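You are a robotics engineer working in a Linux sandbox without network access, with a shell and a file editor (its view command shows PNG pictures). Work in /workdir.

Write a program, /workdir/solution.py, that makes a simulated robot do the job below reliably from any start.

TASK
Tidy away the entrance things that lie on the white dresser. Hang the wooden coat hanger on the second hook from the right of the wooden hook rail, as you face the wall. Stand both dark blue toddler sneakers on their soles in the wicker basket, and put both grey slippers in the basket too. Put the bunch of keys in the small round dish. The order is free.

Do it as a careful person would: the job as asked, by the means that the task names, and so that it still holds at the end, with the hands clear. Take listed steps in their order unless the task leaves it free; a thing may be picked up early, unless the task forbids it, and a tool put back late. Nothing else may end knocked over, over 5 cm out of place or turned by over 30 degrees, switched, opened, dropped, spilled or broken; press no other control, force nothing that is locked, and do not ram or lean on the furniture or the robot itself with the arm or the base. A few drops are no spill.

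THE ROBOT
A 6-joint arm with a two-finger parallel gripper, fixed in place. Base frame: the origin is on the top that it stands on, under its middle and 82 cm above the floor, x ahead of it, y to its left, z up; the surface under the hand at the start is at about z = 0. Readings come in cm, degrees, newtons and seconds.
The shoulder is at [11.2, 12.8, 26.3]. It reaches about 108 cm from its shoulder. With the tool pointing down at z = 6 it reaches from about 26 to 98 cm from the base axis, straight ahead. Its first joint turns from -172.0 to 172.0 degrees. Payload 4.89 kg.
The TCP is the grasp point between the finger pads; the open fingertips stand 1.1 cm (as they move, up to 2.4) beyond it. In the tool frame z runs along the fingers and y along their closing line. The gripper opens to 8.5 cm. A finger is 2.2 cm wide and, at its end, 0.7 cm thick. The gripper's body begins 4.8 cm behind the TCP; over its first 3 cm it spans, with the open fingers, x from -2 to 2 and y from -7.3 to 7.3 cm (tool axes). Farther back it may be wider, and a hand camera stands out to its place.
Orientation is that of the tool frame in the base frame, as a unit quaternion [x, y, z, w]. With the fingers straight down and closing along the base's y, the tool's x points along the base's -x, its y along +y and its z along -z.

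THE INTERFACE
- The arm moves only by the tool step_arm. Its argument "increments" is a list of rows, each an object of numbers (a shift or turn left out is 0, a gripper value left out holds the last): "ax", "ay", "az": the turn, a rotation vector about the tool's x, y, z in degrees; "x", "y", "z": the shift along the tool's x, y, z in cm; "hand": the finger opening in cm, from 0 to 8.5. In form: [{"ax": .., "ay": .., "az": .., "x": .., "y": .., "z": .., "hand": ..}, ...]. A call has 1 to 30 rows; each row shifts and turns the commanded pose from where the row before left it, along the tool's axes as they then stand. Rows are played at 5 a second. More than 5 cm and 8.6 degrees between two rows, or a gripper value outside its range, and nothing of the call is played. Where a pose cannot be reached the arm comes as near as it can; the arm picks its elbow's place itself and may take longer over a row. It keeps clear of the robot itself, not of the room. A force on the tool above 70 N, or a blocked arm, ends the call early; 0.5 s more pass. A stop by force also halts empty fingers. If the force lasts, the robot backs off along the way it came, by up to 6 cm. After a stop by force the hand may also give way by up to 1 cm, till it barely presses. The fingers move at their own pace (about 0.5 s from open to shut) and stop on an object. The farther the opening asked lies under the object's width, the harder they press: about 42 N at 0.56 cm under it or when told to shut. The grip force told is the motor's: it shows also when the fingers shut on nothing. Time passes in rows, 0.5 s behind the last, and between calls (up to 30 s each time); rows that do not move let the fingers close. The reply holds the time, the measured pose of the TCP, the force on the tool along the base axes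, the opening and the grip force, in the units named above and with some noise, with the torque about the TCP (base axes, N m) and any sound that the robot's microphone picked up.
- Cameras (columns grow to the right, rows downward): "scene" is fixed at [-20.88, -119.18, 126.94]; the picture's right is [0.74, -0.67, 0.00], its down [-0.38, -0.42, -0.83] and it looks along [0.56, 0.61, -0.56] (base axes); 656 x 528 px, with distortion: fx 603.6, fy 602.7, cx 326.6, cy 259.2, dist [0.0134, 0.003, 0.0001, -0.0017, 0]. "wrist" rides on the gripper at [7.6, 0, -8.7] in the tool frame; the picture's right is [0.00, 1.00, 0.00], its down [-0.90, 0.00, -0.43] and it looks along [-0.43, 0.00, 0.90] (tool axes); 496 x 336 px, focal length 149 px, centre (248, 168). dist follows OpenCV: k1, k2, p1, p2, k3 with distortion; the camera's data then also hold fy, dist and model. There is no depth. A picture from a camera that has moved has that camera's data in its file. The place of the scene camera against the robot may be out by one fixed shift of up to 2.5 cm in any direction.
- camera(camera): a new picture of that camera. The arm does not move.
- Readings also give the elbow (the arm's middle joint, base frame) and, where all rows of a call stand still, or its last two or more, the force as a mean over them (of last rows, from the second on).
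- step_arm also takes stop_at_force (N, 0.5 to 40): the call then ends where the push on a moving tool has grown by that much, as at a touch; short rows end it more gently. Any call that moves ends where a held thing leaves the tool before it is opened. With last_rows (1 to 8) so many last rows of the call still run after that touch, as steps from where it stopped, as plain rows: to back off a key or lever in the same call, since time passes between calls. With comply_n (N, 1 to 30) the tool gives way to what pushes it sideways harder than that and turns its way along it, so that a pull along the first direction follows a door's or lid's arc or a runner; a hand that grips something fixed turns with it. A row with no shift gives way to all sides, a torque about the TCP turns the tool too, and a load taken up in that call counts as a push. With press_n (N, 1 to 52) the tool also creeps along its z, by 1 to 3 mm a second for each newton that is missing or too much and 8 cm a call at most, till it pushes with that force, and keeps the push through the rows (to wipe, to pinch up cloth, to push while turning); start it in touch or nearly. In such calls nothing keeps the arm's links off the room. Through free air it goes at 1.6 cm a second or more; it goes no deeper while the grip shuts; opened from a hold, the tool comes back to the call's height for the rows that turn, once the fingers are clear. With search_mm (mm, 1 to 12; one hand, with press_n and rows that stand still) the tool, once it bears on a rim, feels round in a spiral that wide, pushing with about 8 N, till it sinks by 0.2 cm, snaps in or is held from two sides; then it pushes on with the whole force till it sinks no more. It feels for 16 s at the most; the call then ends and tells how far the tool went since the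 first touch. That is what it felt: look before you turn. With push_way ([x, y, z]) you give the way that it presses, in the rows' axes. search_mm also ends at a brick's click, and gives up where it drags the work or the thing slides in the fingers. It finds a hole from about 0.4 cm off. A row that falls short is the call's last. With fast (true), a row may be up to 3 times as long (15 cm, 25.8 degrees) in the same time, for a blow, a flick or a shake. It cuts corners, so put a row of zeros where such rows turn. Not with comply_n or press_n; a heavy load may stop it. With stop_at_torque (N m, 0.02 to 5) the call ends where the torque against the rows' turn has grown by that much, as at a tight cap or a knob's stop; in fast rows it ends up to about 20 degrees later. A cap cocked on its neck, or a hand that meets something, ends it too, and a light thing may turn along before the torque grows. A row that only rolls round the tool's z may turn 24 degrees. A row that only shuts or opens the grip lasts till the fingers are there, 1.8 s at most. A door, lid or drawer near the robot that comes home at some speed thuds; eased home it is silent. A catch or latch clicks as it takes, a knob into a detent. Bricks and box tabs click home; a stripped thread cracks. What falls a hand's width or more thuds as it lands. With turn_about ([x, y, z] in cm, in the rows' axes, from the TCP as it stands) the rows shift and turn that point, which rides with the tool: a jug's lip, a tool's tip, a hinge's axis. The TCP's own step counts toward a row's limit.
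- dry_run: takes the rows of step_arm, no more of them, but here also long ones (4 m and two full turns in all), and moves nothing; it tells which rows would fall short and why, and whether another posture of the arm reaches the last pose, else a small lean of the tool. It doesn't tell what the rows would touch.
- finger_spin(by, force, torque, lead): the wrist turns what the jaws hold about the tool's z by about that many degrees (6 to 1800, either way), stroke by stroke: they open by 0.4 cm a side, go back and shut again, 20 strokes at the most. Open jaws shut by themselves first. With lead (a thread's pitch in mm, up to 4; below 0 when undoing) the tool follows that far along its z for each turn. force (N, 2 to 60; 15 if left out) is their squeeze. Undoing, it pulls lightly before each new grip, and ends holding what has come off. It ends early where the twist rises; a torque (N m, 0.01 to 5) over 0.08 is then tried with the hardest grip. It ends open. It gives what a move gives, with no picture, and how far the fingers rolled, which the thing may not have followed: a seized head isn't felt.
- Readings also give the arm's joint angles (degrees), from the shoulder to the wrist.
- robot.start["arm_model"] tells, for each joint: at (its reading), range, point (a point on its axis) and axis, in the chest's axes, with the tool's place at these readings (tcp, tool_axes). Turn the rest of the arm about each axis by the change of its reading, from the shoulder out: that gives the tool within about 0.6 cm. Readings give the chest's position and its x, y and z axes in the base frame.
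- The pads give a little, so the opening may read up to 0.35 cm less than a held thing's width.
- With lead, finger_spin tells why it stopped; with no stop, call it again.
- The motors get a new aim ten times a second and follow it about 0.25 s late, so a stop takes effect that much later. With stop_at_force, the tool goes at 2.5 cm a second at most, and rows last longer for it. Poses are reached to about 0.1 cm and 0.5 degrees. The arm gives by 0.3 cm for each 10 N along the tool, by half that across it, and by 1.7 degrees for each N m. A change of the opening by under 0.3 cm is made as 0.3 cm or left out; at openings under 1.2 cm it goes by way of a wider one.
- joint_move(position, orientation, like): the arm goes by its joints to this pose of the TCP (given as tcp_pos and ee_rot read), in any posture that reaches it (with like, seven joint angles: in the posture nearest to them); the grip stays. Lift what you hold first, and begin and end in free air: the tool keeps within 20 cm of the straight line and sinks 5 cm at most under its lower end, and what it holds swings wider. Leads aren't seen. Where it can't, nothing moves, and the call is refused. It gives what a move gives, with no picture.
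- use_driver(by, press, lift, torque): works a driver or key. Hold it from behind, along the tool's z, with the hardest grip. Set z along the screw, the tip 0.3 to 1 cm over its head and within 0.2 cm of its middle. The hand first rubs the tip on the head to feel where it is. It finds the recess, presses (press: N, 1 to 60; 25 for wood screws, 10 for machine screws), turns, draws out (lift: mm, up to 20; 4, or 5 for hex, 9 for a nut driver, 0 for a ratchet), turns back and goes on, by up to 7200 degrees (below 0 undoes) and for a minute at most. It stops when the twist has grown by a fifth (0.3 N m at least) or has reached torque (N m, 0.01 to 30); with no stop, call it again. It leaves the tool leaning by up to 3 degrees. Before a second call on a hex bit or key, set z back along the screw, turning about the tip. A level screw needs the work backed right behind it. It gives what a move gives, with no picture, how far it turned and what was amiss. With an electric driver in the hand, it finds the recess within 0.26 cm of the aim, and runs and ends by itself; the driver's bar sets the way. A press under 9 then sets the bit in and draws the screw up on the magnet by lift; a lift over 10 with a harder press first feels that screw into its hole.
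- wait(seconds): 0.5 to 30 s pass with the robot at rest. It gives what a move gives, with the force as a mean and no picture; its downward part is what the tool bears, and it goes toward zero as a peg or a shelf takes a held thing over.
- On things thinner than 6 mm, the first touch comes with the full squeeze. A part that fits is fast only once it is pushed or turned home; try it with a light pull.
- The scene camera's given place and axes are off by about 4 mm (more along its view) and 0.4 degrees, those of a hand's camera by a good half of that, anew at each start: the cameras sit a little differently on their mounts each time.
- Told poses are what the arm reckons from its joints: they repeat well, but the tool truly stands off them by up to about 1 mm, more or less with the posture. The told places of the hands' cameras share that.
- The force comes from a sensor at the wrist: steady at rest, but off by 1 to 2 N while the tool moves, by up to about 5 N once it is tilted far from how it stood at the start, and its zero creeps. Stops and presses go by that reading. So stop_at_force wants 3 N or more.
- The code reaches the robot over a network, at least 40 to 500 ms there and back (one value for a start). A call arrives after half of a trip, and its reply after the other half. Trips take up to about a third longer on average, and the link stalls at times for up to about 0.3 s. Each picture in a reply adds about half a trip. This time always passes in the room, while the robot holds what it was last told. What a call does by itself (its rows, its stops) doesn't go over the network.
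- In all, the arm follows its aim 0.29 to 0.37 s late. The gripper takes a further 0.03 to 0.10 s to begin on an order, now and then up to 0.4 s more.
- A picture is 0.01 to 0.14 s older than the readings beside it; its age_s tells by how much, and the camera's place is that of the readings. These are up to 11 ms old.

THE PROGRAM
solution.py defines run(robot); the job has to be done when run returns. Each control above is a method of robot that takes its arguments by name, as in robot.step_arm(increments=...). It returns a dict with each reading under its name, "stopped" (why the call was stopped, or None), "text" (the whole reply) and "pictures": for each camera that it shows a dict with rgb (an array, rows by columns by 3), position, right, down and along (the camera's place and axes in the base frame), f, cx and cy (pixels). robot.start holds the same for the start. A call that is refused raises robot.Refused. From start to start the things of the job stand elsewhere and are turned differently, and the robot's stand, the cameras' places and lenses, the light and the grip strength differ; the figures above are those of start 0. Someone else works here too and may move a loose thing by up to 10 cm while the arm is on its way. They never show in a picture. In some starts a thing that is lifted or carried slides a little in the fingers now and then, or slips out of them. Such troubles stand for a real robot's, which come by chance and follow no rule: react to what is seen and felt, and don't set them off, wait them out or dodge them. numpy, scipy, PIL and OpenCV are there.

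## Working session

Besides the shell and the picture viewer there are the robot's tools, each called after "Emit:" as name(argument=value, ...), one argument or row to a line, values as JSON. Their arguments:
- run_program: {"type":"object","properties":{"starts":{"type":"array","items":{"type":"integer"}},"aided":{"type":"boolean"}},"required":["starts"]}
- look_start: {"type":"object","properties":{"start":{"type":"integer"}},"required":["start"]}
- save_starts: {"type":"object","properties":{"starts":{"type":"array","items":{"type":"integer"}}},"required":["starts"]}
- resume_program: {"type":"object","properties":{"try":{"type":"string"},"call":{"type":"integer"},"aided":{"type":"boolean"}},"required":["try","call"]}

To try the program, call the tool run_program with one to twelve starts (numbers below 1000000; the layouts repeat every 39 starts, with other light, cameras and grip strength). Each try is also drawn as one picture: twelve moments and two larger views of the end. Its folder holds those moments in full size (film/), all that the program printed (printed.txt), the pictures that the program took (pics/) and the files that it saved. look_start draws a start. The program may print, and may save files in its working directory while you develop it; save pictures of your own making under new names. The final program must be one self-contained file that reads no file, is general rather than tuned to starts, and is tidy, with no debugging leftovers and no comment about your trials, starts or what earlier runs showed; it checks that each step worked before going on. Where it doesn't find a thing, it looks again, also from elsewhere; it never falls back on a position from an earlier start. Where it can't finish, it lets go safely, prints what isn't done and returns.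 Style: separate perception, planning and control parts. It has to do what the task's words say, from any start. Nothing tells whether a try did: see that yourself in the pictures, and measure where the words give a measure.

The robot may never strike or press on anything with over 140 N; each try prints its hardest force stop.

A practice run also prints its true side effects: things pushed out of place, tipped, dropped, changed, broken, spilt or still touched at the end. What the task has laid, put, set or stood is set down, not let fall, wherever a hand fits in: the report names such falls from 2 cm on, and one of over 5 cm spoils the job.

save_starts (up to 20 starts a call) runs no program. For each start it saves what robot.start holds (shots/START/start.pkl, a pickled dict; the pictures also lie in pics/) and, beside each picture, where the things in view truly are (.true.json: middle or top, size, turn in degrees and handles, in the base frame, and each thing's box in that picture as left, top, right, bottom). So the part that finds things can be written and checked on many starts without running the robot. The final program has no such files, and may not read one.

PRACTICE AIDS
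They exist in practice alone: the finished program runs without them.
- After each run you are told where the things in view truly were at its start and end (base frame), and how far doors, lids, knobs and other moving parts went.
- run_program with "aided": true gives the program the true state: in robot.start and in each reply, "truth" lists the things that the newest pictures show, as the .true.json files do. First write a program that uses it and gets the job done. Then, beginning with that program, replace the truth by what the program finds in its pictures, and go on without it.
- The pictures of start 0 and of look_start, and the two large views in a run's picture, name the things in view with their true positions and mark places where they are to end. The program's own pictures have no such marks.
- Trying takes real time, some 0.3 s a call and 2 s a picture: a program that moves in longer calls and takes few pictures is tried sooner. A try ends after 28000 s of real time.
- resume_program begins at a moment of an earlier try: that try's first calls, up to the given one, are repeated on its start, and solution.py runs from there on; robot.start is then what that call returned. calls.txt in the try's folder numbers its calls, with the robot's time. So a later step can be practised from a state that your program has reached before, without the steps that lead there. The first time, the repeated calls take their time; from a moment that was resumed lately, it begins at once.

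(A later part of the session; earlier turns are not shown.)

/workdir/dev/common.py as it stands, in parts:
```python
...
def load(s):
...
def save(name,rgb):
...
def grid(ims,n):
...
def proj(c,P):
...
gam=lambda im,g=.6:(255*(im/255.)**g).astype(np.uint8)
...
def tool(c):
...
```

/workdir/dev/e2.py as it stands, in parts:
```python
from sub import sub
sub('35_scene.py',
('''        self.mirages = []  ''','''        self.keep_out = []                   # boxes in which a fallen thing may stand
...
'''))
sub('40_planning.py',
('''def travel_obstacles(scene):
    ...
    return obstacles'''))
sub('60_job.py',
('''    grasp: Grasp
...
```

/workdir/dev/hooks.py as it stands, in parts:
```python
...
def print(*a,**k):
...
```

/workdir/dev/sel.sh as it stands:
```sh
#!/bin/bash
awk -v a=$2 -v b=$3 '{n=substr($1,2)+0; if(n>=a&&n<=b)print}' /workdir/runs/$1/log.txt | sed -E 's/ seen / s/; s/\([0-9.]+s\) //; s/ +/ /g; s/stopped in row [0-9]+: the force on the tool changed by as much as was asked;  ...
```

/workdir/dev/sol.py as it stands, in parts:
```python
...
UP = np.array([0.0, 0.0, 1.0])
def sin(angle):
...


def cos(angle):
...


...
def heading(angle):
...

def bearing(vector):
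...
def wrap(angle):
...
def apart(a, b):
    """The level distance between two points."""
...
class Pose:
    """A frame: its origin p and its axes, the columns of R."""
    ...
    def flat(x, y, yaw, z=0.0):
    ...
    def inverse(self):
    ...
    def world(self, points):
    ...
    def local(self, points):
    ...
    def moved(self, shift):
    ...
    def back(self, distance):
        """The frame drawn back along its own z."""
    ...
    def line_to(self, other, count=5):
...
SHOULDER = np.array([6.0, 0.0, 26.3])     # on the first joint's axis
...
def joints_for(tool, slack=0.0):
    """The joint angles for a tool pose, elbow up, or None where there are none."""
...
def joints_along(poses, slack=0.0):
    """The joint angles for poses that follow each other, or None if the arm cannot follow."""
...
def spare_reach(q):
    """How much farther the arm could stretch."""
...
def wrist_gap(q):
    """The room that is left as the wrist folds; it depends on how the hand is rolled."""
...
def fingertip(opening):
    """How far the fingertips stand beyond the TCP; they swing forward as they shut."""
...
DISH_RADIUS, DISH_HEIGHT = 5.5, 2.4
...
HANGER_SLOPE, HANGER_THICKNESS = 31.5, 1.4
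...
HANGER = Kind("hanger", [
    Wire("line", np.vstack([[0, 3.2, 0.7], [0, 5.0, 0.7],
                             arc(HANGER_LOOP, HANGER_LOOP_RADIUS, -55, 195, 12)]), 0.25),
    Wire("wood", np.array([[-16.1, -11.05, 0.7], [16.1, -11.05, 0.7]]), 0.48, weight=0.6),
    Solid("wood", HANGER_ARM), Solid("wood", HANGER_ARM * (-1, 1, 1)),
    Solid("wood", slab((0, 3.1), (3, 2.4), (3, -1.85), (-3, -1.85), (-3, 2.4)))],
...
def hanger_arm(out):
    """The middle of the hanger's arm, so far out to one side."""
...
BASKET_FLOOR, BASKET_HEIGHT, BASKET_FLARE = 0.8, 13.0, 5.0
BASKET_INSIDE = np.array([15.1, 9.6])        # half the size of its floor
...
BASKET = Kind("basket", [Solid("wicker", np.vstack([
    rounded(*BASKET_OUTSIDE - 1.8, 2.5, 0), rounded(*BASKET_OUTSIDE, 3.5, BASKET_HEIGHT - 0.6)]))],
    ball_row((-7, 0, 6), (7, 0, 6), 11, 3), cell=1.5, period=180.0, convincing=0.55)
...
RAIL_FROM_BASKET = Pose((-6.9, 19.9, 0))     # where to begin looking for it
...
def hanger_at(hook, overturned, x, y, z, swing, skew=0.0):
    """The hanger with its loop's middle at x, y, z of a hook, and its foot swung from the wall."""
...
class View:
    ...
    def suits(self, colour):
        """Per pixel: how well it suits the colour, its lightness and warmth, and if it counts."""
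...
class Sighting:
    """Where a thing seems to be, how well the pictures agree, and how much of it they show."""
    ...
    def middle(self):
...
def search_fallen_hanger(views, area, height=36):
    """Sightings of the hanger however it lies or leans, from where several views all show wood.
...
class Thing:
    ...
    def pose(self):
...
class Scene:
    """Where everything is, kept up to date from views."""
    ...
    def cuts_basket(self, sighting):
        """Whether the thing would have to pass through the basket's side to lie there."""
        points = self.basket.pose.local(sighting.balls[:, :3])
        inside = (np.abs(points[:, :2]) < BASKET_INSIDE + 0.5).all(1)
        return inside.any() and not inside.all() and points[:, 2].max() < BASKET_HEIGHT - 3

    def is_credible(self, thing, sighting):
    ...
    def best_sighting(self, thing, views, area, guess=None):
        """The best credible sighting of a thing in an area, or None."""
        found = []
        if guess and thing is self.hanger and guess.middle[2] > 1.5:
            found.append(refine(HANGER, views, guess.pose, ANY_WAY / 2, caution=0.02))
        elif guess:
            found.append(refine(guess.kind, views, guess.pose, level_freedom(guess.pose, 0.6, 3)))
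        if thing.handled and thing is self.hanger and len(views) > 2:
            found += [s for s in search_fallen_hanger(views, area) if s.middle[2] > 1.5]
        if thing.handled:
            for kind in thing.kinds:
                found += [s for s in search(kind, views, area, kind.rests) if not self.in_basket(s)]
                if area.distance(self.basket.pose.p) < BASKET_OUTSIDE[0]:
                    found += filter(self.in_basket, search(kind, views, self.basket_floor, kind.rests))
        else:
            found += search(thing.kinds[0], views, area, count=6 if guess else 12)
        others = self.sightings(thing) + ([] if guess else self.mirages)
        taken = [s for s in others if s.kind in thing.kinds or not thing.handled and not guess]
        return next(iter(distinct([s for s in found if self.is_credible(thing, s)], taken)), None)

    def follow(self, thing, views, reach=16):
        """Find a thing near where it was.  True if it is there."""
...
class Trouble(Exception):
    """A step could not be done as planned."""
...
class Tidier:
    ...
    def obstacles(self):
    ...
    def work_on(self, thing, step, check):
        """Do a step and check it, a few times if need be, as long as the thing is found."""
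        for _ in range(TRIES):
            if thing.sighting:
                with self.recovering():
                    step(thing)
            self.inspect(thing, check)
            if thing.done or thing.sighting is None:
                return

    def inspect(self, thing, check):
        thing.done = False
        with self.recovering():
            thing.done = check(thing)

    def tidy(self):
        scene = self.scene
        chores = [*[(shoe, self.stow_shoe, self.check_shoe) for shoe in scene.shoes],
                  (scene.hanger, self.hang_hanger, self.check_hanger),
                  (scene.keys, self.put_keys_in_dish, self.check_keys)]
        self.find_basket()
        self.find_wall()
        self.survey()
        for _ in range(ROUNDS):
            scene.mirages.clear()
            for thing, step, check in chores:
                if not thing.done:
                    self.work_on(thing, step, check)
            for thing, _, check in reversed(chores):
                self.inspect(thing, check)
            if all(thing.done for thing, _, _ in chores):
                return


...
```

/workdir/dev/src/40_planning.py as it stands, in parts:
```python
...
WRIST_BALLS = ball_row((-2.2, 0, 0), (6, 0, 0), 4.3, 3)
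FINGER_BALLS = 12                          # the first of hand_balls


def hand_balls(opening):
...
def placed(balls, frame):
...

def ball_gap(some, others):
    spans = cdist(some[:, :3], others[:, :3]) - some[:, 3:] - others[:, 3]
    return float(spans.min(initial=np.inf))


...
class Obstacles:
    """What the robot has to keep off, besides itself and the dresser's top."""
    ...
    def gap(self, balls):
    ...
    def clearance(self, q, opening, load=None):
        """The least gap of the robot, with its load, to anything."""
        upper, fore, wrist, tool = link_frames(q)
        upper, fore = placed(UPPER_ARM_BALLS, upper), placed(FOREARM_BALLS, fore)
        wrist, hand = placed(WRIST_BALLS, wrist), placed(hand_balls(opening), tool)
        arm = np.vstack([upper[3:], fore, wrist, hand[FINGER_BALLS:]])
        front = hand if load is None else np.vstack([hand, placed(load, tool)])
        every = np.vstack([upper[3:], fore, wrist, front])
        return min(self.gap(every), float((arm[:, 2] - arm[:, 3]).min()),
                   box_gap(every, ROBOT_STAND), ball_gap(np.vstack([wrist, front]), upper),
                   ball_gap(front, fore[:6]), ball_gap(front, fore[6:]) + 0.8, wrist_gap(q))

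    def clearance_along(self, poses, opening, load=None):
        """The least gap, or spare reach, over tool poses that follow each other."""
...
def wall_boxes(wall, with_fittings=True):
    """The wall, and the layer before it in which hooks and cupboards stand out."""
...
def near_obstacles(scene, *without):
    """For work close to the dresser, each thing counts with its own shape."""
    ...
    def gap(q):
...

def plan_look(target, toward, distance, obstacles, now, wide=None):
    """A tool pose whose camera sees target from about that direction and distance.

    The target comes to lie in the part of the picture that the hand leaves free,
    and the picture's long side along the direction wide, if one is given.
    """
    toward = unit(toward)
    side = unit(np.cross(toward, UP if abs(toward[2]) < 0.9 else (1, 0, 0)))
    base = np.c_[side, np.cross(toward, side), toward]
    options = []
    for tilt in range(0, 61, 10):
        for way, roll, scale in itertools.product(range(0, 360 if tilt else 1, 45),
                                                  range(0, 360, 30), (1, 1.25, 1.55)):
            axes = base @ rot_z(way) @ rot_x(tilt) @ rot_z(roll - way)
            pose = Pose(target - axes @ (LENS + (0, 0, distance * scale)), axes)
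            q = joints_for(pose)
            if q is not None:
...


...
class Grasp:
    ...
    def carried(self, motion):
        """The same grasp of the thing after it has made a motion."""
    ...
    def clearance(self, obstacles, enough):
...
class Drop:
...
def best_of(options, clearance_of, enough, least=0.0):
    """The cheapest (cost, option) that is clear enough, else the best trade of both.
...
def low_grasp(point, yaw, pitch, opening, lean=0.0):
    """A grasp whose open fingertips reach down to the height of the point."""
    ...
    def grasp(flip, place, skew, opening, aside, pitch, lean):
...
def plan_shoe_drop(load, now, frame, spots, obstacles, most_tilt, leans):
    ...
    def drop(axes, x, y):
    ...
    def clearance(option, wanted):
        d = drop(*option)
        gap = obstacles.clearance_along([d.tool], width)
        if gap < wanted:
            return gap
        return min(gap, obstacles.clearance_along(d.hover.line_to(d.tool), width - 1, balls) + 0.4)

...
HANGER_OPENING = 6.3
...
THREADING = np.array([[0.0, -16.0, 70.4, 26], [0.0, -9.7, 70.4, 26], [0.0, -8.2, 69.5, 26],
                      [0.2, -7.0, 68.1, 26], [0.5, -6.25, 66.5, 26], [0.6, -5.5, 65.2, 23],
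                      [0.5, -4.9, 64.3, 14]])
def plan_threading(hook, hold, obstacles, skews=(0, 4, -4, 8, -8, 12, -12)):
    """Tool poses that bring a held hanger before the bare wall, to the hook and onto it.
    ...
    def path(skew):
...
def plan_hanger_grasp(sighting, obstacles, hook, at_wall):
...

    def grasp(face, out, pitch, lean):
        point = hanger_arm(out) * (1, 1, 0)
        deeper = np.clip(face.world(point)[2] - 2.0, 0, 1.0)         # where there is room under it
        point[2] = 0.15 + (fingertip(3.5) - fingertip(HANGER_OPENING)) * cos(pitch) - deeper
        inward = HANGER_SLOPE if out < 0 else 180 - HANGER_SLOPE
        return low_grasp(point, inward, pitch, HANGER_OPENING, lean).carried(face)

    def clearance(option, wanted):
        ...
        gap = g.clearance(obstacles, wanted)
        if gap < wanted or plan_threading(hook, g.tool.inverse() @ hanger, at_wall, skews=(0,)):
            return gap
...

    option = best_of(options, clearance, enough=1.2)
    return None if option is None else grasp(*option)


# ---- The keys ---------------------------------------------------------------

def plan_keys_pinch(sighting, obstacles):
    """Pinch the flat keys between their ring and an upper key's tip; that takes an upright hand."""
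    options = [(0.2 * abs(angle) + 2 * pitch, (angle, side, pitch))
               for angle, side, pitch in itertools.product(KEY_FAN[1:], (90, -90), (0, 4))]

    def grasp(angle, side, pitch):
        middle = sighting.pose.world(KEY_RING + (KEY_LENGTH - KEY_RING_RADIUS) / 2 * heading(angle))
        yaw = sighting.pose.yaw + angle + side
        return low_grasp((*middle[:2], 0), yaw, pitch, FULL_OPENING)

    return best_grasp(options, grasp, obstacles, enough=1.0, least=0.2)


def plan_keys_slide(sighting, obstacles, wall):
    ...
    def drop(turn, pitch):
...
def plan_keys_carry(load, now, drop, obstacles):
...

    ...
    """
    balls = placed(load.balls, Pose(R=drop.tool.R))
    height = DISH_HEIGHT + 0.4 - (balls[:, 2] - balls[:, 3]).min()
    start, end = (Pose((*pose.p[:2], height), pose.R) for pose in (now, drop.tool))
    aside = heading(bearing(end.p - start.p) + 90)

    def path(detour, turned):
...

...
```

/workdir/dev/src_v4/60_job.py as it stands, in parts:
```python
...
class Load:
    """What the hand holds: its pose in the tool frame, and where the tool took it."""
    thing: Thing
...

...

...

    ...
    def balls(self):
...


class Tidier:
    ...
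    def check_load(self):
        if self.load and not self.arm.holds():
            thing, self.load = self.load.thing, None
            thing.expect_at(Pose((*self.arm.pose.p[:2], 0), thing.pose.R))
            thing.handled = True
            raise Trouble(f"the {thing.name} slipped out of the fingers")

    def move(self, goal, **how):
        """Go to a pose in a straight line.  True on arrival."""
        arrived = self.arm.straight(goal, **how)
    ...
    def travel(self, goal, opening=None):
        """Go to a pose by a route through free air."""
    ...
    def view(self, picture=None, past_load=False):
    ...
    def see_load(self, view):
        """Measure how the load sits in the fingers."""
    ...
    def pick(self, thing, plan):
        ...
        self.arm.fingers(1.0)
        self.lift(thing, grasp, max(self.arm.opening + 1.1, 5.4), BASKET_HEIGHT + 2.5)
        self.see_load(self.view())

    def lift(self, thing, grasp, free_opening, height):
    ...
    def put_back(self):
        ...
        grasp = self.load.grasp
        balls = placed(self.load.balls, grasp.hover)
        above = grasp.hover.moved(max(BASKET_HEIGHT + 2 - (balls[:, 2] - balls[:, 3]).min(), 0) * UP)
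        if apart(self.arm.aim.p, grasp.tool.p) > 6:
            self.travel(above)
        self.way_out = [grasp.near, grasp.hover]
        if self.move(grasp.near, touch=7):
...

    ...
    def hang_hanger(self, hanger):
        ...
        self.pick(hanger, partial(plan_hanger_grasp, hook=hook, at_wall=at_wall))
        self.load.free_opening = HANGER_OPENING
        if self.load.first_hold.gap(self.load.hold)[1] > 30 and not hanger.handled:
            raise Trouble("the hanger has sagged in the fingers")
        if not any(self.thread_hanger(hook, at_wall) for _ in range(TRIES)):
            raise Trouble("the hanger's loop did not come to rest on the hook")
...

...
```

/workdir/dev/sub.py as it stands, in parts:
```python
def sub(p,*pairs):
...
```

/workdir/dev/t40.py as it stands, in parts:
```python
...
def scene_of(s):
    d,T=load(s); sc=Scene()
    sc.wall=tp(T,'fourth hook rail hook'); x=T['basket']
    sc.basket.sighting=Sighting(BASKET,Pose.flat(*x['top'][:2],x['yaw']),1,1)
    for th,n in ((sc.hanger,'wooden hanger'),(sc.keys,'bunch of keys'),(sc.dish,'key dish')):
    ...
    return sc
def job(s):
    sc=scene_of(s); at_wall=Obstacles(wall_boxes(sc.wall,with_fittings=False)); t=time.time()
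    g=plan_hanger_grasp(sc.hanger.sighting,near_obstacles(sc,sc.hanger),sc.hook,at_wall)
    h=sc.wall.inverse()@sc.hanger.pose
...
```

```bash
cd /workdir/dev; python3 - <<'E'
s=open('t40.py').read()
s=s.replace("x=T['basket']\n    sc.basket.sighting=Sighting(BASKET,Pose.flat(*x['top'][:2],x['yaw']),1,1)","x=T.get('basket')\n    sc.basket.sighting=Sighting(BASKET,Pose.flat(*x['top'][:2],x['yaw']) if x else sc.wall@RAIL_FROM_BASKET.inverse(),1,1)")
s=s.replace("        x=T[n];","        if n not in T: continue\n        x=T[n];")
s=s.replace("def job(s):\n","def job(s):\n    if 'wooden hanger' not in load(s)[1] or 'fourth hook rail hook' not in load(s)[1]: return '%d hidden'%s\n")
open('t40.py','w').write(s)
E
python3 t40.py
```

```text
 0 hanger [ 43. -14.] yaw    0 r 105 robot [-51. -61.] | out -6.4 tilt 20 pitch 20  0.0s
 1 hanger [ 43. -14.] yaw    0 r 105 robot [-51. -61.] | out -6.4 tilt 20 pitch 20  0.0s
 2 hanger [ 43. -14.] yaw    0 r 53 robot [ 59. -65.] | out -6.5 tilt 4 pitch 4  0.0s
 3 hanger [ 43. -14.] yaw    0 r 105 robot [-51. -61.] | out -6.4 tilt 20 pitch 20  0.0s
 4 hanger [ 43. -14.] yaw    0 r 105 robot [-51. -61.] | out -6.4 tilt 20 pitch 20  0.0s
 5 hanger [ 43. -14.] yaw    0 r 96 robot [-41. -61.] | out -6.4 tilt 20 pitch 20  0.1s
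 6 hanger [ 55. -12.] yaw   -3 r 101 robot [-34. -60.] | out -6.4 tilt 20 pitch 20  0.1s
 7 hanger [ 43. -14.] yaw    0 r 105 robot [-49. -65.] | out -6.4 tilt 20 pitch 20  0.0s
 8 hanger [ 43. -14.] yaw    0 r 105 robot [-49. -65.] | out -6.4 tilt 20 pitch 20  0.0s
 9 hanger [ 46. -12.] yaw    2 r 104 robot [-46. -61.] | out -6.4 tilt 20 pitch 20  0.0s
10 hanger [ 43. -14.] yaw    0 r 105 robot [-51. -61.] | out -6.4 tilt 20 pitch 20  0.0s
11 hanger [ 43. -14.] yaw    0 r 96 robot [-41. -61.] | out -6.4 tilt 20 pitch 20  0.1s
12 hanger [ 43. -14.] yaw    0 r 100 robot [-46. -61.] | out -6.4 tilt 20 pitch 20  0.1s
13 hanger [ 43. -14.] yaw    0 r 96 robot [-41. -61.] | out -6.4 tilt 20 pitch 20  0.1s
14 hanger [ 43. -14.] yaw    0 r 96 robot [-41. -61.] | out -6.4 tilt 20 pitch 20  0.1s
15 hanger [ 43. -14.] yaw    0 r 105 robot [-51. -61.] | out -6.4 tilt 20 pitch 20  0.0s
16 hanger [ 43. -14.] yaw    0 r 105 robot [-51. -61.] | out -6.4 tilt 20 pitch 20  0.0s
17 hanger [ 47. -12.] yaw    6 r 106 robot [-44. -65.] | out -6.4 tilt 20 pitch 20  0.0s
18 hanger [ 43. -14.] yaw    0 r 105 robot [-49. -65.] | out -6.4 tilt 20 pitch 20  0.0s
19 hanger [ 43. -14.] yaw   -0 r 100 robot [-41. -69.] | out -6.5 tilt 13 pitch 8  0.0s
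20 hanger [ 43. -14.] yaw    0 r 105 robot [-51. -61.] | out -6.4 tilt 20 pitch 20  0.0s
21 hanger [ 43. -14.] yaw    0 r 96 robot [-41. -61.] | out -6.4 tilt 20 pitch 20  0.1s
22 hanger [ 43. -14.] yaw    0 r 100 robot [-46. -61.] | out -6.4 tilt 20 pitch 20  0.1s
23 hanger [ 43. -14.] yaw    0 r 100 robot [-46. -61.] | out -6.4 tilt 20 pitch 20  0.1s
24 hanger [ 43. -14.] yaw    0 r 105 robot [-51. -61.] | out -6.4 tilt 20 pitch 20  0.0s
25 hanger [ 43. -14.] yaw    0 r 105 robot [-51. -61.] | out -6.4 tilt 20 pitch 20  0.0s
26 hidden
27 hanger [ 43. -14.] yaw    0 r 105 robot [-49. -65.] | out -6.4 tilt 20 pitch 20  0.0s
28 hanger [ 43. -14.] yaw    0 r 105 robot [-51. -61.] | out -6.4 tilt 20 pitch 20  0.0s
29 hanger [ 43. -14.] yaw    0 r 96 robot [-41. -61.] | out -6.4 tilt 20 pitch 20  0.1s
30 hanger [ 43. -14.] yaw    0 r 101 robot [-44. -65.] | out -6.5 tilt 16 pitch 16  0.0s
31 hanger [ 43. -14.] yaw    0 r 96 robot [-39. -65.] | out -6.5 tilt 12 pitch 12  0.0s
32 hanger [ 43. -14.] yaw    0 r 87 robot [-31. -61.] | out 6.5 tilt 5 pitch 0  0.0s
33 hanger [ 43. -14.] yaw    0 r 105 robot [-51. -61.] | out -6.4 tilt 20 pitch 20  0.0s
34 hanger [ 43. -14.] yaw    0 r 89 robot [-36. -56.] | out -6.5 tilt 6 pitch -4  0.1s
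35 hanger [ 43. -14.] yaw    0 r 105 robot [-51. -61.] | out -6.4 tilt 20 pitch 20  0.0s
36 hanger [ 43. -14.] yaw    0 r 105 robot [-51. -61.] | out -6.4 tilt 20 pitch 20  0.0s
37 hanger [ 51. -12.] yaw   -4 r 104 robot [-41. -61.] | out -6.4 tilt 20 pitch 20  0.0s
38 hanger [ 43. -14.] yaw    0 r 105 robot [-49. -65.] | out -6.4 tilt 20 pitch 20  0.0s
```

```bash
cd /workdir/dev; cat > t41.py <<'E'
from t40 import *
for s in (0,21,12):
    sc=scene_of(s); at_wall=Obstacles(wall_boxes(sc.wall,with_fittings=False)); ob=near_obstacles(sc,sc.hanger); face=sc.hanger.pose
    print(s, 'wall yaw',sc.wall.yaw)
    for out in (-6.5,6.5):
      for pitch in range(-8,33,4):
        point = hanger_arm(out) * (1, 1, 0); point[2]=0.15 + (fingertip(3.5) - fingertip(HANGER_OPENING)) * cos(pitch)
        g=low_grasp(point,HANGER_SLOPE if out<0 else 180-HANGER_SLOPE,pitch,HANGER_OPENING).carried(face)
        q=joints_for(g.tool,30); qh=joints_for(g.hover,30)
        if q is None: continue
        print(out,pitch,q.round(),'spare %.1f'%spare_reach(q),None if qh is None else round(spare_reach(qh),1),'clear %.1f %.1f'%(ob.clearance(q,6.3),g.clearance(ob,-9)),'wg %.1f'%wrist_gap(q),plan_threading(sc.hook,g.tool.inverse()@face,at_wall,skews=(0,)) is not None)
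E
python3 t41.py
```

```text
0 wall yaw -45.0
-6.5 16 [-27.  82.  21. 119.  86. 167.] spare 1.4 2.2 clear 3.6 1.4 wg 62.8 False
-6.5 20 [-27.  79.  30. 128.  85. 167.] spare 2.8 4.2 clear 3.0 2.2 wg 63.6 True
-6.5 24 [-27.  76.  37. 137.  84. 167.] spare 4.2 6.1 clear 2.4 1.2 wg 64.3 True
-6.5 28 [-28.  75.  42. 144.  83. 168.] spare 5.5 7.9 clear 1.7 0.3 wg 65.1 True
-6.5 32 [-28.  74.  46. 152.  82. 168.] spare 6.6 9.6 clear 0.7 -0.8 wg 65.8 True
21 wall yaw -45.0
-6.5 -4 [-23.  78.  23.  97.  91. 170.] spare 1.6 0.1 clear 3.6 -inf wg 58.7 False
-6.5 0 [-24.  74.  34. 107.  90. 170.] spare 3.5 2.4 clear 4.1 0.3 wg 59.3 False
-6.5 4 [-24.  70.  42. 116.  89. 170.] spare 5.3 4.6 clear 4.6 1.3 wg 59.9 False
-6.5 8 [-24.  68.  48. 124.  89. 169.] spare 7.1 6.8 clear 4.6 2.3 wg 60.5 False
-6.5 12 [-24.  66.  53. 131.  88. 169.] spare 8.7 9.0 clear 4.2 3.3 wg 61.2 False
-6.5 16 [-25.  65.  58. 139.  87. 169.] spare 10.3 11.1 clear 3.6 3.1 wg 61.8 False
-6.5 20 [-25.  64.  62. 146.  86. 169.] spare 11.8 13.2 clear 3.0 2.2 wg 62.5 True
-6.5 24 [-25.  63.  66. 153.  85. 169.] spare 13.2 15.1 clear 2.4 1.2 wg 63.1 True
-6.5 28 [-25.  63.  69. 159.  84. 170.] spare 14.4 16.9 clear 1.7 0.3 wg 63.8 True
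-6.5 32 [-26.  63.  72. 166.  84. 170.] spare 15.5 18.6 clear 0.7 -0.8 wg 64.4 True
12 wall yaw -45.0
-6.5 4 [-25.  82.  17. 103.  89. 168.] spare 0.9 0.3 clear 4.6 -inf wg 60.3 False
-6.5 8 [-25.  77.  29. 114.  88. 168.] spare 2.7 2.5 clear 4.6 2.4 wg 60.9 False
-6.5 12 [-26.  74.  37. 123.  88. 168.] spare 4.3 4.6 clear 4.2 3.4 wg 61.7 False
-6.5 16 [-26.  71.  44. 131.  87. 168.] spare 5.9 6.7 clear 3.5 3.1 wg 62.4 False
-6.5 20 [-26.  70.  49. 138.  86. 168.] spare 7.4 8.8 clear 3.0 2.1 wg 63.1 True
-6.5 24 [-26.  69.  54. 146.  85. 168.] spare 8.8 10.7 clear 2.4 1.2 wg 63.8 True
-6.5 28 [-27.  68.  57. 153.  84. 168.] spare 10.0 12.5 clear 1.7 0.3 wg 64.5 True
-6.5 32 [-27.  68.  60. 160.  83. 169.] spare 11.1 14.2 clear 0.7 -0.8 wg 65.2 True
```

```bash
cd /workdir/dev; cat > t42.py <<'E'
from t40 import *
for s in (0,21,7,34):
    sc=scene_of(s); at_wall=Obstacles(wall_boxes(sc.wall,with_fittings=False)); ob=near_obstacles(sc,sc.hanger); face=sc.hanger.pose
    print(s, 'wall yaw',sc.wall.yaw)
    for out in (-6.5,):
      for pitch in range(0,25,4):
        point = hanger_arm(out) * (1, 1, 0); point[2]=0.15 + (fingertip(3.5) - fingertip(HANGER_OPENING)) * cos(pitch)
        g=low_grasp(point,HANGER_SLOPE if out<0 else 180-HANGER_SLOPE,pitch,HANGER_OPENING).carried(face)
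        hold=g.tool.inverse()@face; row=[]
        for skew in (8,4,0,-4,-8,-12,-16):
            P=[hanger_at(sc.hook, hold.R[2, 2] > 0, *step, skew) @ hold.inverse() for step in (THREADING[0] - (0, 2, 12, 0), *THREADING)]
            Q=joints_along(P,20)
            row.append('   none   ' if Q is None else '%5.1f/%4.1f'%(min(at_wall.clearance(q,6.3) for q in Q),min(spare_reach(q) for q in Q)))
            if skew==0 and Q is not None: qq=Q[-1].round(),[round(wrist_gap(q),1) for q in (Q[0],Q[1],Q[-1])]
        print(pitch,' '.join(row),*qq)
E
python3 t42.py
```

```text
0 wall yaw -45.0Traceback (most recent call last):
  File "/workdir/dev/t42.py", line 15, in <module>
    print(pitch,' '.join(row),*qq)
                               ^^
NameError: name 'qq' is not defined
```

```bash
cd /workdir/dev; sed -i 's/hold=g.tool.inverse()@face; row=\[\]/hold=g.tool.inverse()@face; row=[]; qq=[]/' t42.py; python3 t42.py
```

```text
0 wall yaw -45.0
0   3.5/10.3    none       none       none       none      3.6/18.8   3.7/19.6
4    none       none       none       none       none      3.6/20.4   3.7/21.1
8    none       none       none       none      3.6/21.0   3.6/21.8   3.7/22.4
12    none       none       none      3.6/21.5   3.6/22.3   3.7/23.0   3.7/23.6
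16    none       none      3.5/21.9   3.6/22.8   3.6/23.5   3.7/24.1   3.8/24.6 [ -30.   29.   86.  194.   29. -134.] [np.float64(109.4), np.float64(106.9), np.float64(94.0)]
20    none      3.5/21.6   3.5/22.7   3.6/23.7   3.7/24.5   3.7/25.1   3.8/25.6 [ -30.   29.   88.  201.   33. -129.] [np.float64(105.8), np.float64(103.4), np.float64(90.8)]
24   3.5/20.9   3.5/22.2   3.6/23.3   3.6/24.3   3.7/25.1   3.8/25.6   3.9/26.0 [ -29.   30.   89.  207.   37. -125.] [np.float64(102.1), np.float64(99.7), np.float64(87.5)]
21 wall yaw -45.0
0   3.5/17.4    none       none       none       none      3.6/25.7   3.7/26.4
4    none       none       none       none       none      3.6/27.3   3.7/27.8
8    none       none       none       none      3.6/28.0   3.7/28.7   3.7/29.1
12    none       none       none      3.6/28.7   3.6/29.4   3.7/29.9   3.7/30.3
16    none       none      3.5/29.3   3.6/30.0   3.6/30.6   3.7/31.1   3.8/31.4 [ -27.   19.  102.  200.   32. -132.] [np.float64(109.3), np.float64(106.3), np.float64(91.5)]
20    none      3.5/29.7   3.5/30.5   3.6/31.2   3.7/31.7   3.7/32.1   3.9/32.3 [ -26.   19.  103.  207.   36. -128.] [np.float64(105.7), np.float64(102.7), np.float64(88.2)]
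24   3.5/29.5   3.5/30.6   3.6/31.6   3.6/32.2   3.7/32.7   3.8/33.0   3.9/33.1 [ -25.   20.  104.  213.   40. -125.] [np.float64(101.9), np.float64(99.0), np.float64(84.8)]
7 wall yaw 0.0
0   3.5/11.1    none       none       none      3.6/17.4   3.7/18.3   3.7/19.0
4    none       none       none       none      3.6/19.0   3.7/19.7   3.7/20.3
8    none       none       none      3.6/19.6   3.6/20.4   3.7/21.1   3.8/21.6
12    none       none      3.6/20.1   3.6/20.9   3.7/21.7   3.7/22.2   3.8/22.7 [  19.   30.   83.  188.   30. -137.] [np.float64(107.3), np.float64(105.0), np.float64(93.6)]
16    none      3.5/20.3   3.6/21.3   3.6/22.1   3.7/22.8   3.8/23.3   3.9/23.6 [  19.   30.   85.  195.   33. -132.] [np.float64(104.1), np.float64(101.8), np.float64(90.3)]
20   3.5/19.8   3.5/20.9   3.6/21.9   3.6/22.8   3.7/23.5   3.8/24.0   3.9/24.3 [  20.   30.   86.  201.   37. -128.] [np.float64(100.6), np.float64(98.4), np.float64(87.1)]
24   3.5/20.4   3.6/21.6   3.6/22.6   3.7/23.4   3.8/24.0   3.9/24.4   4.0/24.6 [  21.   31.   87.  207.   41. -125.] [np.float64(97.1), np.float64(95.0), np.float64(83.8)]
34 wall yaw -45.0
0   3.5/19.7   3.5/22.2    none       none       none       none       none   
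4   3.5/22.0    none       none       none       none       none      3.6/32.9
8    none       none       none       none       none      3.6/33.8   3.6/34.4
12    none       none       none       none      3.6/34.7   3.6/35.3   3.7/35.7
16    none       none       none       none      3.6/36.1   3.6/36.6   3.7/36.9
20    none       none       none      3.5/36.8   3.6/37.3   3.6/37.7   3.7/37.9
24    none       none      3.5/37.3   3.5/38.0   3.6/38.4   3.7/38.7   3.8/38.8 [ -30.   11.  116.  215.   36. -125.] [np.float64(111.3), np.float64(107.2), np.float64(88.2)]
```

```bash
cd /workdir/dev; python3 - <<'E'
from sub import sub
sub('40_planning.py',("""        deeper = np.clip(face.world(point)[2] - 2.0, 0, 1.0)         # where there is room under it
        point[2] = 0.15 + (fingertip(3.5) - fingertip(HANGER_OPENING)) * cos(pitch) - deeper
""","""        deeper = np.clip(face.world(point)[2] - 2.0, 0, 1.0)         # where there is room under it
        point[2] = (fingertip(3.5) - fingertip(HANGER_OPENING)) * cos(pitch) - deeper - 0.05
"""),
("""plan_threading(hook, g.tool.inverse() @ hanger, at_wall, skews=(0,)):""","""plan_threading(hook, g.tool.inverse() @ hanger, at_wall, (0, 4, -4)):"""),
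("""    return None if option is None else grasp(*option)


# ---- The keys""","""    return None if option is None else grasp(*option)


def plan_hanger_nearer(grasp, hanger, obstacles):
    \"\"\"The same grasp of the hanger on a free place, where the arm has more choice how to take it.\"\"\"
    inward = bearing(SHOULDER - hanger.p)
    shifts = [length * heading(inward + turn) for length in (12, 18, 24) for turn in range(-60, 61, 15)]

    def room(shift, wanted):
        return min(obstacles.gap(placed(HANGER.balls, hanger.moved(shift))),
                   grasp.carried(Pose(shift)).clearance(obstacles, wanted) + 1)

    shift = best_of([(apart(hanger.p + shift, SHOULDER), shift) for shift in shifts
                     if hanger.tilt % 180 < 5 and apart(hanger.p + shift, SHOULDER) > 70], room, 3.0, 1.5)
    return grasp if shift is None else grasp.carried(Pose(shift))


# ---- The keys"""))
E
./build.sh debug; python3 t40.py | cut -c1-100 | awk '{print $1,$(NF-5),$(NF-3),$(NF-1)}' | tr '\n' ';'; ./sel.sh 022_start5 0 999 'keys|PRINT|FALL|STOP|heard' 'search' 150 | tail -30
```

```text
0 -6.5 16 16;1 -6.5 16 16;2 -6.5 4 4;3 -6.5 16 16;4 -6.5 16 16;5 -6.5 12 12;6 -6.5 16 16;7 -6.4 20 20;8 -6.4 20 20;9 -6.5 16 16;10 -6.5 16 16;11 -6.5 12 12;12 -6.5 16 16;13 -6.5 12 12;14 -6.5 12 12;15 -6.5 16 16;16 -6.5 16 16;17 -6.4 20 20;18 -6.4 20 20;19 -7.5 6 4;20 -6.5 16 16;21 -6.5 12 12;22 -6.5 16 16;23 -6.5 16 16;24 -6.5 16 16;25 -6.5 16 16;[33] STOP stopped in row 6: the held thing left the tool; the commanded pose is now the measured one straight<move<set_down<stow_shoe [ 75.2 -13.3 18.
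[33] heard: thud straight<move<set_down<stow_shoe
[33] PRINT Trouble: the slipper slipped out of the fingers.
[47] STOP stopped in row 6: the held thing left the tool; the commanded pose is now the measured one straight<move<withdraw<lift [ 79.5 -32.3 11. ] [ 
[47] PRINT Trouble: the slipper slipped out of the fingers.
[71] STOP touch straight<move<set_down<stow_shoe [60.4 1.2 4.9] [-0.4 0.1 0.6] [-18 35 0 107 125 79 122]
[91] STOP touch straight<move<set_down<stow_shoe [65.3 -3.4 5.3] [-0.5 -0.3 1.2] [-16 35 0 108 144 90 116]
[121] STOP stopped in row 6: the held thing left the tool; the commanded pose is now the measured one straight<move<withdraw<lift [ 93.1 -23.8 10.8] [
[121] PRINT Trouble: the hanger slipped out of the fingers.
[146] STOP stopped in row 8: the held thing left the tool; the commanded pose is now the measured one straight<move<withdraw<lift [ 93.4 -24. 15.1] [ 
[146] PRINT Trouble: the hanger slipped out of the fingers.
[194] refine dish 0.60 s1.0 at [ 81.7 -67.5 0. ] yaw -49 tilt 0 | err [ 0. -0.3 -0. ] 0 ttilt None bs<follow<find<put_keys_in_dish
[194] plan_keys_pinch [ 65. -37.6 1.1] q [-44 49 88 137 90 -70] tilt 0 open 8.5 plan_keys_grasp<reach_for<pick_keys<put_keys_in_dish
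[196] refine keys 0.70 s1.0 at [ 64.5 -37.5 0. ] yaw 117 tilt 0 | err [-0.1 -0.1 0. ] 2 ttilt 0 bs<follow<reach_for<pick_keys
[198] refine keys 0.71 s1.0 at [ 64.5 -37.5 0. ] yaw 117 tilt 0 | err [-0.1 -0.1 0. ] 2 ttilt 0 confirm<reach_for<pick_keys<put_keys_in_dish
[200] refine keys 0.68 s1.0 at [ 64.5 -37.5 0. ] yaw 117 tilt 0 | err [-0.1 -0.1 0. ] 2 ttilt 0 confirm<pick_keys<put_keys_in_dish
[201] STOP touch straight<pinch_flat<pick_keys<put_keys_in_dish [ 64.4 -37.5 1.2] [0.8 0.6 1.2] [-44 48 0 89 138 90 -71]
[207] plan_keys_drop [ 81.4 -67.2 3.9] q [ -48 85 19 130 94 -173] tilt 27 carry_keys<put_keys_in_dish
[209] refine dish 0.72 s1.0 at [ 81.9 -67.7 0. ] yaw -9 tilt 0 | err [ 0.2 -0.5 -0. ] 0 ttilt None bs<follow<put_keys_in_dish
[209] plan_keys_drop [ 81.4 -67.4 3.9] q [-50 84 20 131 86 172] tilt 27 carry_keys<put_keys_in_dish
[212] STOP stopped in row 24: the held thing left the tool; the commanded pose is now the measured on along<travel<carry_keys<put_keys_in_dish [ 80.1 
[212] PRINT Trouble: the keys slipped out of the fingers.
[215] refine dish 0.50 s1.0 at [ 82. -67.6 0. ] yaw -11 tilt 0 | err [ 0.2 -0.4 -0. ] 0 ttilt None bs<follow<check_keys<inspect
[217] refine dish 0.52 s1.0 at [ 82. -67.7 0. ] yaw -14 tilt 0 | err [ 0.2 -0.5 -0. ] 0 ttilt None bs<follow<check_keys<inspect
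[227] PRINT Everything is tidied away.awk: cmd. line:1: (FILENAME=- FNR=27) fatal: attempt to access field -3
```

```bash
cd /workdir/dev; python3 - <<'E'
from sub import sub
sub('40_planning.py',("""        d = drop(*option)
        return obstacles.clearance_along(d.hover.line_to(d.tool, 3), width)
""","""        d = drop(*option)
        if joints_along(now.line_to(d.tool, 9), slack=-2) is None:   # the wrist would have to unwind
            return -np.inf
        return obstacles.clearance_along(d.hover.line_to(d.tool, 3), width)
"""))
sub('60_job.py',("""        self.lift(thing, grasp, max(self.arm.opening + 1.1, 5.4), BASKET_HEIGHT + 2.5)
        self.see_load(self.view())
""","""        self.lift(thing, grasp, max(self.arm.opening + 1.1, 5.4), CARRYING_HEIGHT)
        for _ in range(3):                   # it may hang lower than it was taken
            self.see_load(self.view())
            rise = plan_rise(self.arm.aim, self.load.balls)
            if rise is None:
                return
            self.move(rise)
"""),
("""        balls = placed(self.load.balls, grasp.hover)
        above = grasp.hover.moved(max(BASKET_HEIGHT + 2 - (balls[:, 2] - balls[:, 3]).min(), 0) * UP)
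        if apart(self.arm.aim.p, grasp.tool.p) > 6:
            self.travel(above)
""","""        if apart(self.arm.aim.p, grasp.tool.p) > 6:
            self.travel(plan_rise(grasp.hover, self.load.balls) or grasp.hover)
"""),
("""        self.load.free_opening = HANGER_OPENING
        if self.load.first_hold.gap(self.load.hold)[1] > 30 and not hanger.handled:
            raise Trouble("the hanger has sagged in the fingers")
""","""        load = self.load
        load.free_opening = HANGER_OPENING
        load.grasp = plan_hanger_nearer(load.grasp, load.grasp.tool @ load.first_hold,
                                        near_obstacles(self.scene, hanger))
        if load.first_hold.gap(load.hold)[1] > 25 and not hanger.handled:
            raise Trouble("the hanger has sagged in the fingers")
"""),
('''    """What the hand holds: its pose in the tool frame, and where the tool took it."""''','''    """What the hand holds: its pose in the tool frame, and the grasp that would put it back."""'''))
sub('40_planning.py',("""def plan_look(target,""",'''def plan_rise(tool, load):
    """Where the tool has to go for its load to clear the basket; None if it need not or cannot."""
    lack = CARRYING_HEIGHT - lowest(placed(load, tool))
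    inward = heading(bearing(SHOULDER - tool.p))
    goals = (tool.moved(lack * UP + nearer * inward) for nearer in range(0, 13, 2) if lack > 1.5)
    return next((goal for goal in goals if (path := joints_along(tool.line_to(goal)))
                 and spare_reach(path[-1]) > 1), None)


def plan_look(target,'''),
("""def ball_gap(some, others):""","""def lowest(balls):
    return float((balls[:, 2] - balls[:, 3]).min())


def ball_gap(some, others):"""),
("float((arm[:, 2] - arm[:, 3]).min()),","lowest(arm),"),
("""    balls = placed(load.balls, Pose(R=drop.tool.R))
    height = DISH_HEIGHT + 0.4 - (balls[:, 2] - balls[:, 3]).min()
""","""    height = DISH_HEIGHT + 0.4 - lowest(placed(load.balls, Pose(R=drop.tool.R)))
"""),
("""FINGER_BALLS = 12                          # the first of hand_balls
""","""FINGER_BALLS = 12                            # the first of hand_balls
CARRYING_HEIGHT = BASKET_HEIGHT + 2.5
"""))
E
./build.sh debug; ./sel.sh 022_start16 0 999 'PRINT|FALL|STOP|heard|plan_shoe_grasp|check_shoe' 'search' 170 | tail -42
```

```text
[779] find_clutter 155 take_stock<survey<find<check_shoe
[791] find_clutter 97 take_stock<survey<find<check_shoe
[791] PRINT Trouble: the slipper was not found.
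[792] plan_shoe_grasp [48.3 23.5 3.1] q [ 6 30 134 168 77 145] tilt 14 open 7.2 reach_for<pick<stow_shoe
[794] plan_shoe_grasp None reach_for<pick<stow_shoe
[794] PRINT Trouble: no way to take the slipper.
[797] refine basket 0.37 s0.8 at [ 76.3 -13.3 0. ] yaw -49 tilt 0 | err [ 2. 1.3 -0. ] 5 ttilt None follow_basket<look_into_basket<check_shoe<inspect
[797] refine sneaker 0.26 s1.0 at [ 71.2 -18.7 7. ] yaw -93 tilt 165 | err [-4.4 -0.4 -0.9] -128 ttilt 0 bs<follow<check_shoe<inspect
[799] refine slipper 0.39 s1.0 at [62.6 33.1 2.5] yaw -33 tilt 96 | err [-6.2 35.8 -0.7] -75 ttilt 0 bs<follow<find<check_shoe
[801] refine slipper 0.32 s1.0 at [60.9 34.5 2.5] yaw -36 tilt 96 | err [-7.9 37.2 -0.7] -78 ttilt 0 bs<follow<find<check_shoe
[803] refine slipper 0.36 s1.0 at [60.9 34.5 2.5] yaw -36 tilt 96 | err [-7.9 37.3 -0.7] -78 ttilt 0 bs<follow<find<check_shoe
[815] find_clutter 150 take_stock<survey<find<check_shoe
[827] find_clutter 105 take_stock<survey<find<check_shoe
[827] PRINT Trouble: the slipper was not found.
[828] plan_shoe_grasp [ 72.6 -19.3 5.9] q [-26 60 54 82 93 85] tilt 32 open 7.8 reach_for<pick<stow_shoe
[832] plan_shoe_grasp [ 77. -16.8 4.8] q [-24 49 82 130 90 38] tilt 0 open 7.8 reach_for<pick<stow_shoe
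[852] plan_shoe_grasp [ 74.5 -13. 4.6] q [-22 45 89 134 90 13] tilt 0 open 7.8 reach_for<pick<stow_shoe
[854] plan_shoe_grasp [ 74.4 -15. 4.6] q [-23 46 88 134 90 14] tilt 0 open 7.8 reach_for<pick<stow_shoe
[856] plan_shoe_grasp [ 74.5 -14.7 4.8] q [ -23 46 88 134 90 -153] tilt 0 open 7.8 reach_for<pick<stow_shoe
[858] PRINT Trouble: the sneaker did not stay in place.
[862] refine basket 0.38 s0.8 at [ 77.1 -12. 0. ] yaw -45 tilt 0 | err [ 2.8 2.6 -0. ] 9 ttilt None follow_basket<look_into_basket<check_shoe<inspect
[862] refine sneaker 0.28 s1.0 at [ 73. -17.9 3.8] yaw -81 tilt 96 | err [-6.3 -1.2 -1. ] -116 ttilt 0 bs<follow<check_shoe<inspect
[864] refine sneaker 0.31 s1.0 at [ 73.6 -17.3 3.8] yaw -86 tilt 96 | err [-5.7 -0.2 -1. ] -121 ttilt 0 bs<follow<find<check_shoe
[864] refine sneaker 0.32 s1.0 at [ 72.5 -18.1 3.7] yaw -39 tilt 94 | err [-0.9 2. -1. ] -74 ttilt 0 follow<find<check_shoe<inspect
[864] plan_shoe_grasp [ 75.8 -18. 4.8] q [ -23 49 80 127 98 -162] tilt 8 open 6.2 reach_for<pick<stow_shoe
[867] plan_shoe_grasp [ 70.7 -14.3 4.3] q [-19 45 91 132 104 71] tilt 14 open 7.8 reach_for<pick<stow_shoe
[870] plan_shoe_grasp None reach_for<pick<stow_shoe
[870] PRINT Trouble: no way to take the sneaker.
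[873] refine basket 0.32 s0.8 at [ 77. -12.5 0. ] yaw -50 tilt 0 | err [ 2.7 2.1 -0. ] 4 ttilt None follow_basket<look_into_basket<check_shoe<inspect
[873] refine sneaker 0.23 s1.0 at [ 72.8 -17.6 3.8] yaw -53 tilt 96 | err [-5.7 -2.5 -1. ] -88 ttilt 0 bs<follow<check_shoe<inspect
[875] refine sneaker 0.26 s1.0 at [ 73.1 -17. 3.8] yaw -59 tilt 96 | err [-5.6 -1.6 -1. ] -94 ttilt 0 bs<follow<find<check_shoe
[875] refine sneaker 0.35 s1.0 at [ 72.9 -13.4 0.8] yaw -57 tilt 2 | err [ 0.8 -1.7 0. ] -94 ttilt 0 follow<find<check_shoe<inspect
[877] refine basket 0.35 s0.8 at [ 77. -12.5 0. ] yaw -46 tilt 0 | err [ 2.7 2.1 -0. ] 8 ttilt None follow_basket<look_into_basket<check_shoe<inspect
[877] refine sneaker 0.23 s1.0 at [ 71.4 -14.1 0.8] yaw -63 tilt 0 | err [-0.7 -2.4 -0. ] -100 ttilt 0 bs<follow<check_shoe<inspect
[889] find_clutter 147 take_stock<survey<find<check_shoe
[901] find_clutter 109 take_stock<survey<find<check_shoe
[901] PRINT Trouble: the sneaker was not found.
[909] PRINT Trouble: no way to take the hanger.
[935] PRINT Trouble: the hanger did not stay in place.
[971] PRINT Trouble: the hanger did not stay in place.
[992] refine basket 0.33 s0.8 at [ 76.9 -12.4 0. ] yaw -49 tilt 0 | err [ 2.6 2.2 -0. ] 5 ttilt None follow_basket<look_into_basket<check_shoe<inspect
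[992] refine sneaker 0.23 s1.0 at [ 71.8 -14.7 0.8] yaw -62 tilt 0 | err [-0.3 -3. -0. ] -99 ttilt 0 bs<follow<check_shoe<inspect
```

```bash
cd /workdir/dev; python3 - <<'E'
from sub import sub
sub('35_scene.py',("""        points = self.basket.pose.local(sighting.balls[:, :3])
        inside = (np.abs(points[:, :2]) < BASKET_INSIDE + 0.5).all(1)
        return inside.any() and not inside.all() and points[:, 2].max() < BASKET_HEIGHT - 3
""","""        low = placed(sighting.balls, self.basket.pose.inverse())
        low = low[low[:, 2] < BASKET_HEIGHT - 3]
        beyond = (np.abs(low[:, :2]) - BASKET_INSIDE).max(1) - low[:, 2] * sin(BASKET_FLARE)
        return (beyond - low[:, 3] < -1.0).any() and (beyond + low[:, 3] > 2.5).any()
"""),
("""            found += [s for s in search_fallen_hanger(views, area) if s.middle[2] > 1.5]
""","""            found += [replace(s, score=s.score - 0.05) for s in search_fallen_hanger(views, area)
                      if s.middle[2] > 1.5 and s.floor > -1.5]       # lying flat is more likely
"""))
sub('60_job.py',("""            self.inspect(thing, check)
            if thing.done or thing.sighting is None:
                return
""","""            if self.inspect(thing, check) or thing.sighting is None:
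                return
"""),
("""            thing.done = check(thing)
""","""            thing.done = check(thing)
        return thing.done
"""),
("""            for thing, _, check in reversed(chores):
                self.inspect(thing, check)
            if all(thing.done for thing, _, _ in chores):
                return
""","""            if all(self.inspect(thing, check) for thing, _, check in reversed(chores)):
                return
"""))
E
./build.sh debug; cat > t38.py <<'E'
import sys,pickle,time
from common import *
from sol import *
import sol
from multiprocessing import Pool
G=pickle.load(open('fallen.pkl','rb'))
def job(i):
    g=G[i]; V=[view(c) for c in g['views']]; h=g['h']
    sc=Scene(); sc.wall=g['wall']; sc.basket.sighting=Sighting(BASKET,Pose.flat(*g['basket'].p[:2],g['basket'].yaw),1,1); sc.hanger.handled=True
    sc.is_background=lambda s:False
    sc.hanger.sighting=Sighting(HANGER,Pose((h['centre'][0]+6,h['centre'][1]-5,0)),1,1)
    t0=time.time(); ok=sc.follow(sc.hanger,V,reach=36); s=sc.hanger.sighting
    err=np.linalg.norm(s.pose.world((0,0,.7))-h['centre'])
    return '%d %s %d t%d z%d | %s %.2f e%.1f y%d t%d floor %.1f %.1fs'%(i,g['run'],g['views'][2]['call'],h['tilt'],h['centre'][2],ok,s.score,err,wrap(s.pose.yaw-h['yaw']),s.pose.tilt-h['tilt'],s.floor,time.time()-t0)
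if __name__=='__main__':
    with Pool(2) as P: print('\n'.join(P.map(job,range(len(G)))))
E
python3 t38.py
```

```text
0 023_start10 124 t18 z12 | True 0.52 e1.0 y0 t2 floor 4.8 7.1s
1 023_start10 159 t40 z5 | False 1.00 e9.3 y-66 t-40 floor 0.0 6.6s
2 023_start10 202 t73 z15 | False 1.00 e16.3 y-26 t-73 floor 0.0 6.8s
3 023_start10 252 t46 z8 | False 1.00 e11.1 y-18 t-46 floor 0.0 6.6s
4 023_start17 125 t0 z0 | True 0.56 e0.8 y0 t0 floor 0.0 7.5s
5 023_start17 163 t50 z9 | True 0.44 e1.0 y0 t-4 floor 0.9 7.0s
6 023_start17 199 t35 z14 | True 0.52 e1.5 y-61 t106 floor 2.0 6.6s
7 023_start17 255 t0 z13 | True 0.54 e0.3 y0 t3 floor 12.7 6.8s
8 023_start17 288 t165 z2 | True 0.52 e0.1 y0 t0 floor -0.1 7.0s
9 023_start21 137 t0 z0 | True 0.52 e0.2 y0 t0 floor 0.0 7.1s
10 023_start21 175 t0 z0 | True 0.52 e0.3 y0 t0 floor 0.0 6.9s
11 023_start21 210 t0 z0 | True 0.53 e0.2 y0 t0 floor 0.0 7.0s
12 023_start21 245 t0 z0 | True 0.53 e0.3 y0 t0 floor 0.0 6.8s
13 023_start21 280 t0 z0 | True 0.53 e0.3 y0 t0 floor 0.0 6.9s
14 023_start6 126 t2 z0 | True 0.44 e0.7 y0 t-1 floor 0.0 7.0s
15 023_start6 179 t0 z0 | True 0.49 e0.2 y0 t0 floor 0.0 5.7s
```

```bash
cd /workdir/dev; cat > t39.py <<'E'
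import pickle
from common import *
from sol import *
G=pickle.load(open('fallen.pkl','rb')); ims=[]
for i in (1,2,3):
    g=G[i]
    for k in (0,2):
        c=g['views'][k]; V=view(c); uv,_=proj(c,g['h']['centre']); x,y=np.clip(uv,(100,80),(396,256)).astype(int)
        cut=lambda im:cv2.resize(im[y-80:y+80,x-100:x+100],None,fx=1.7,fy=1.7)
        ims+=[cut(gam(c['rgb'],.8)),cut((255*V.suits('grain')[...,0]).astype(np.uint8))]
save('a',grid(ims,4))
E
python3 t39.py
```

```text
(no output)
```

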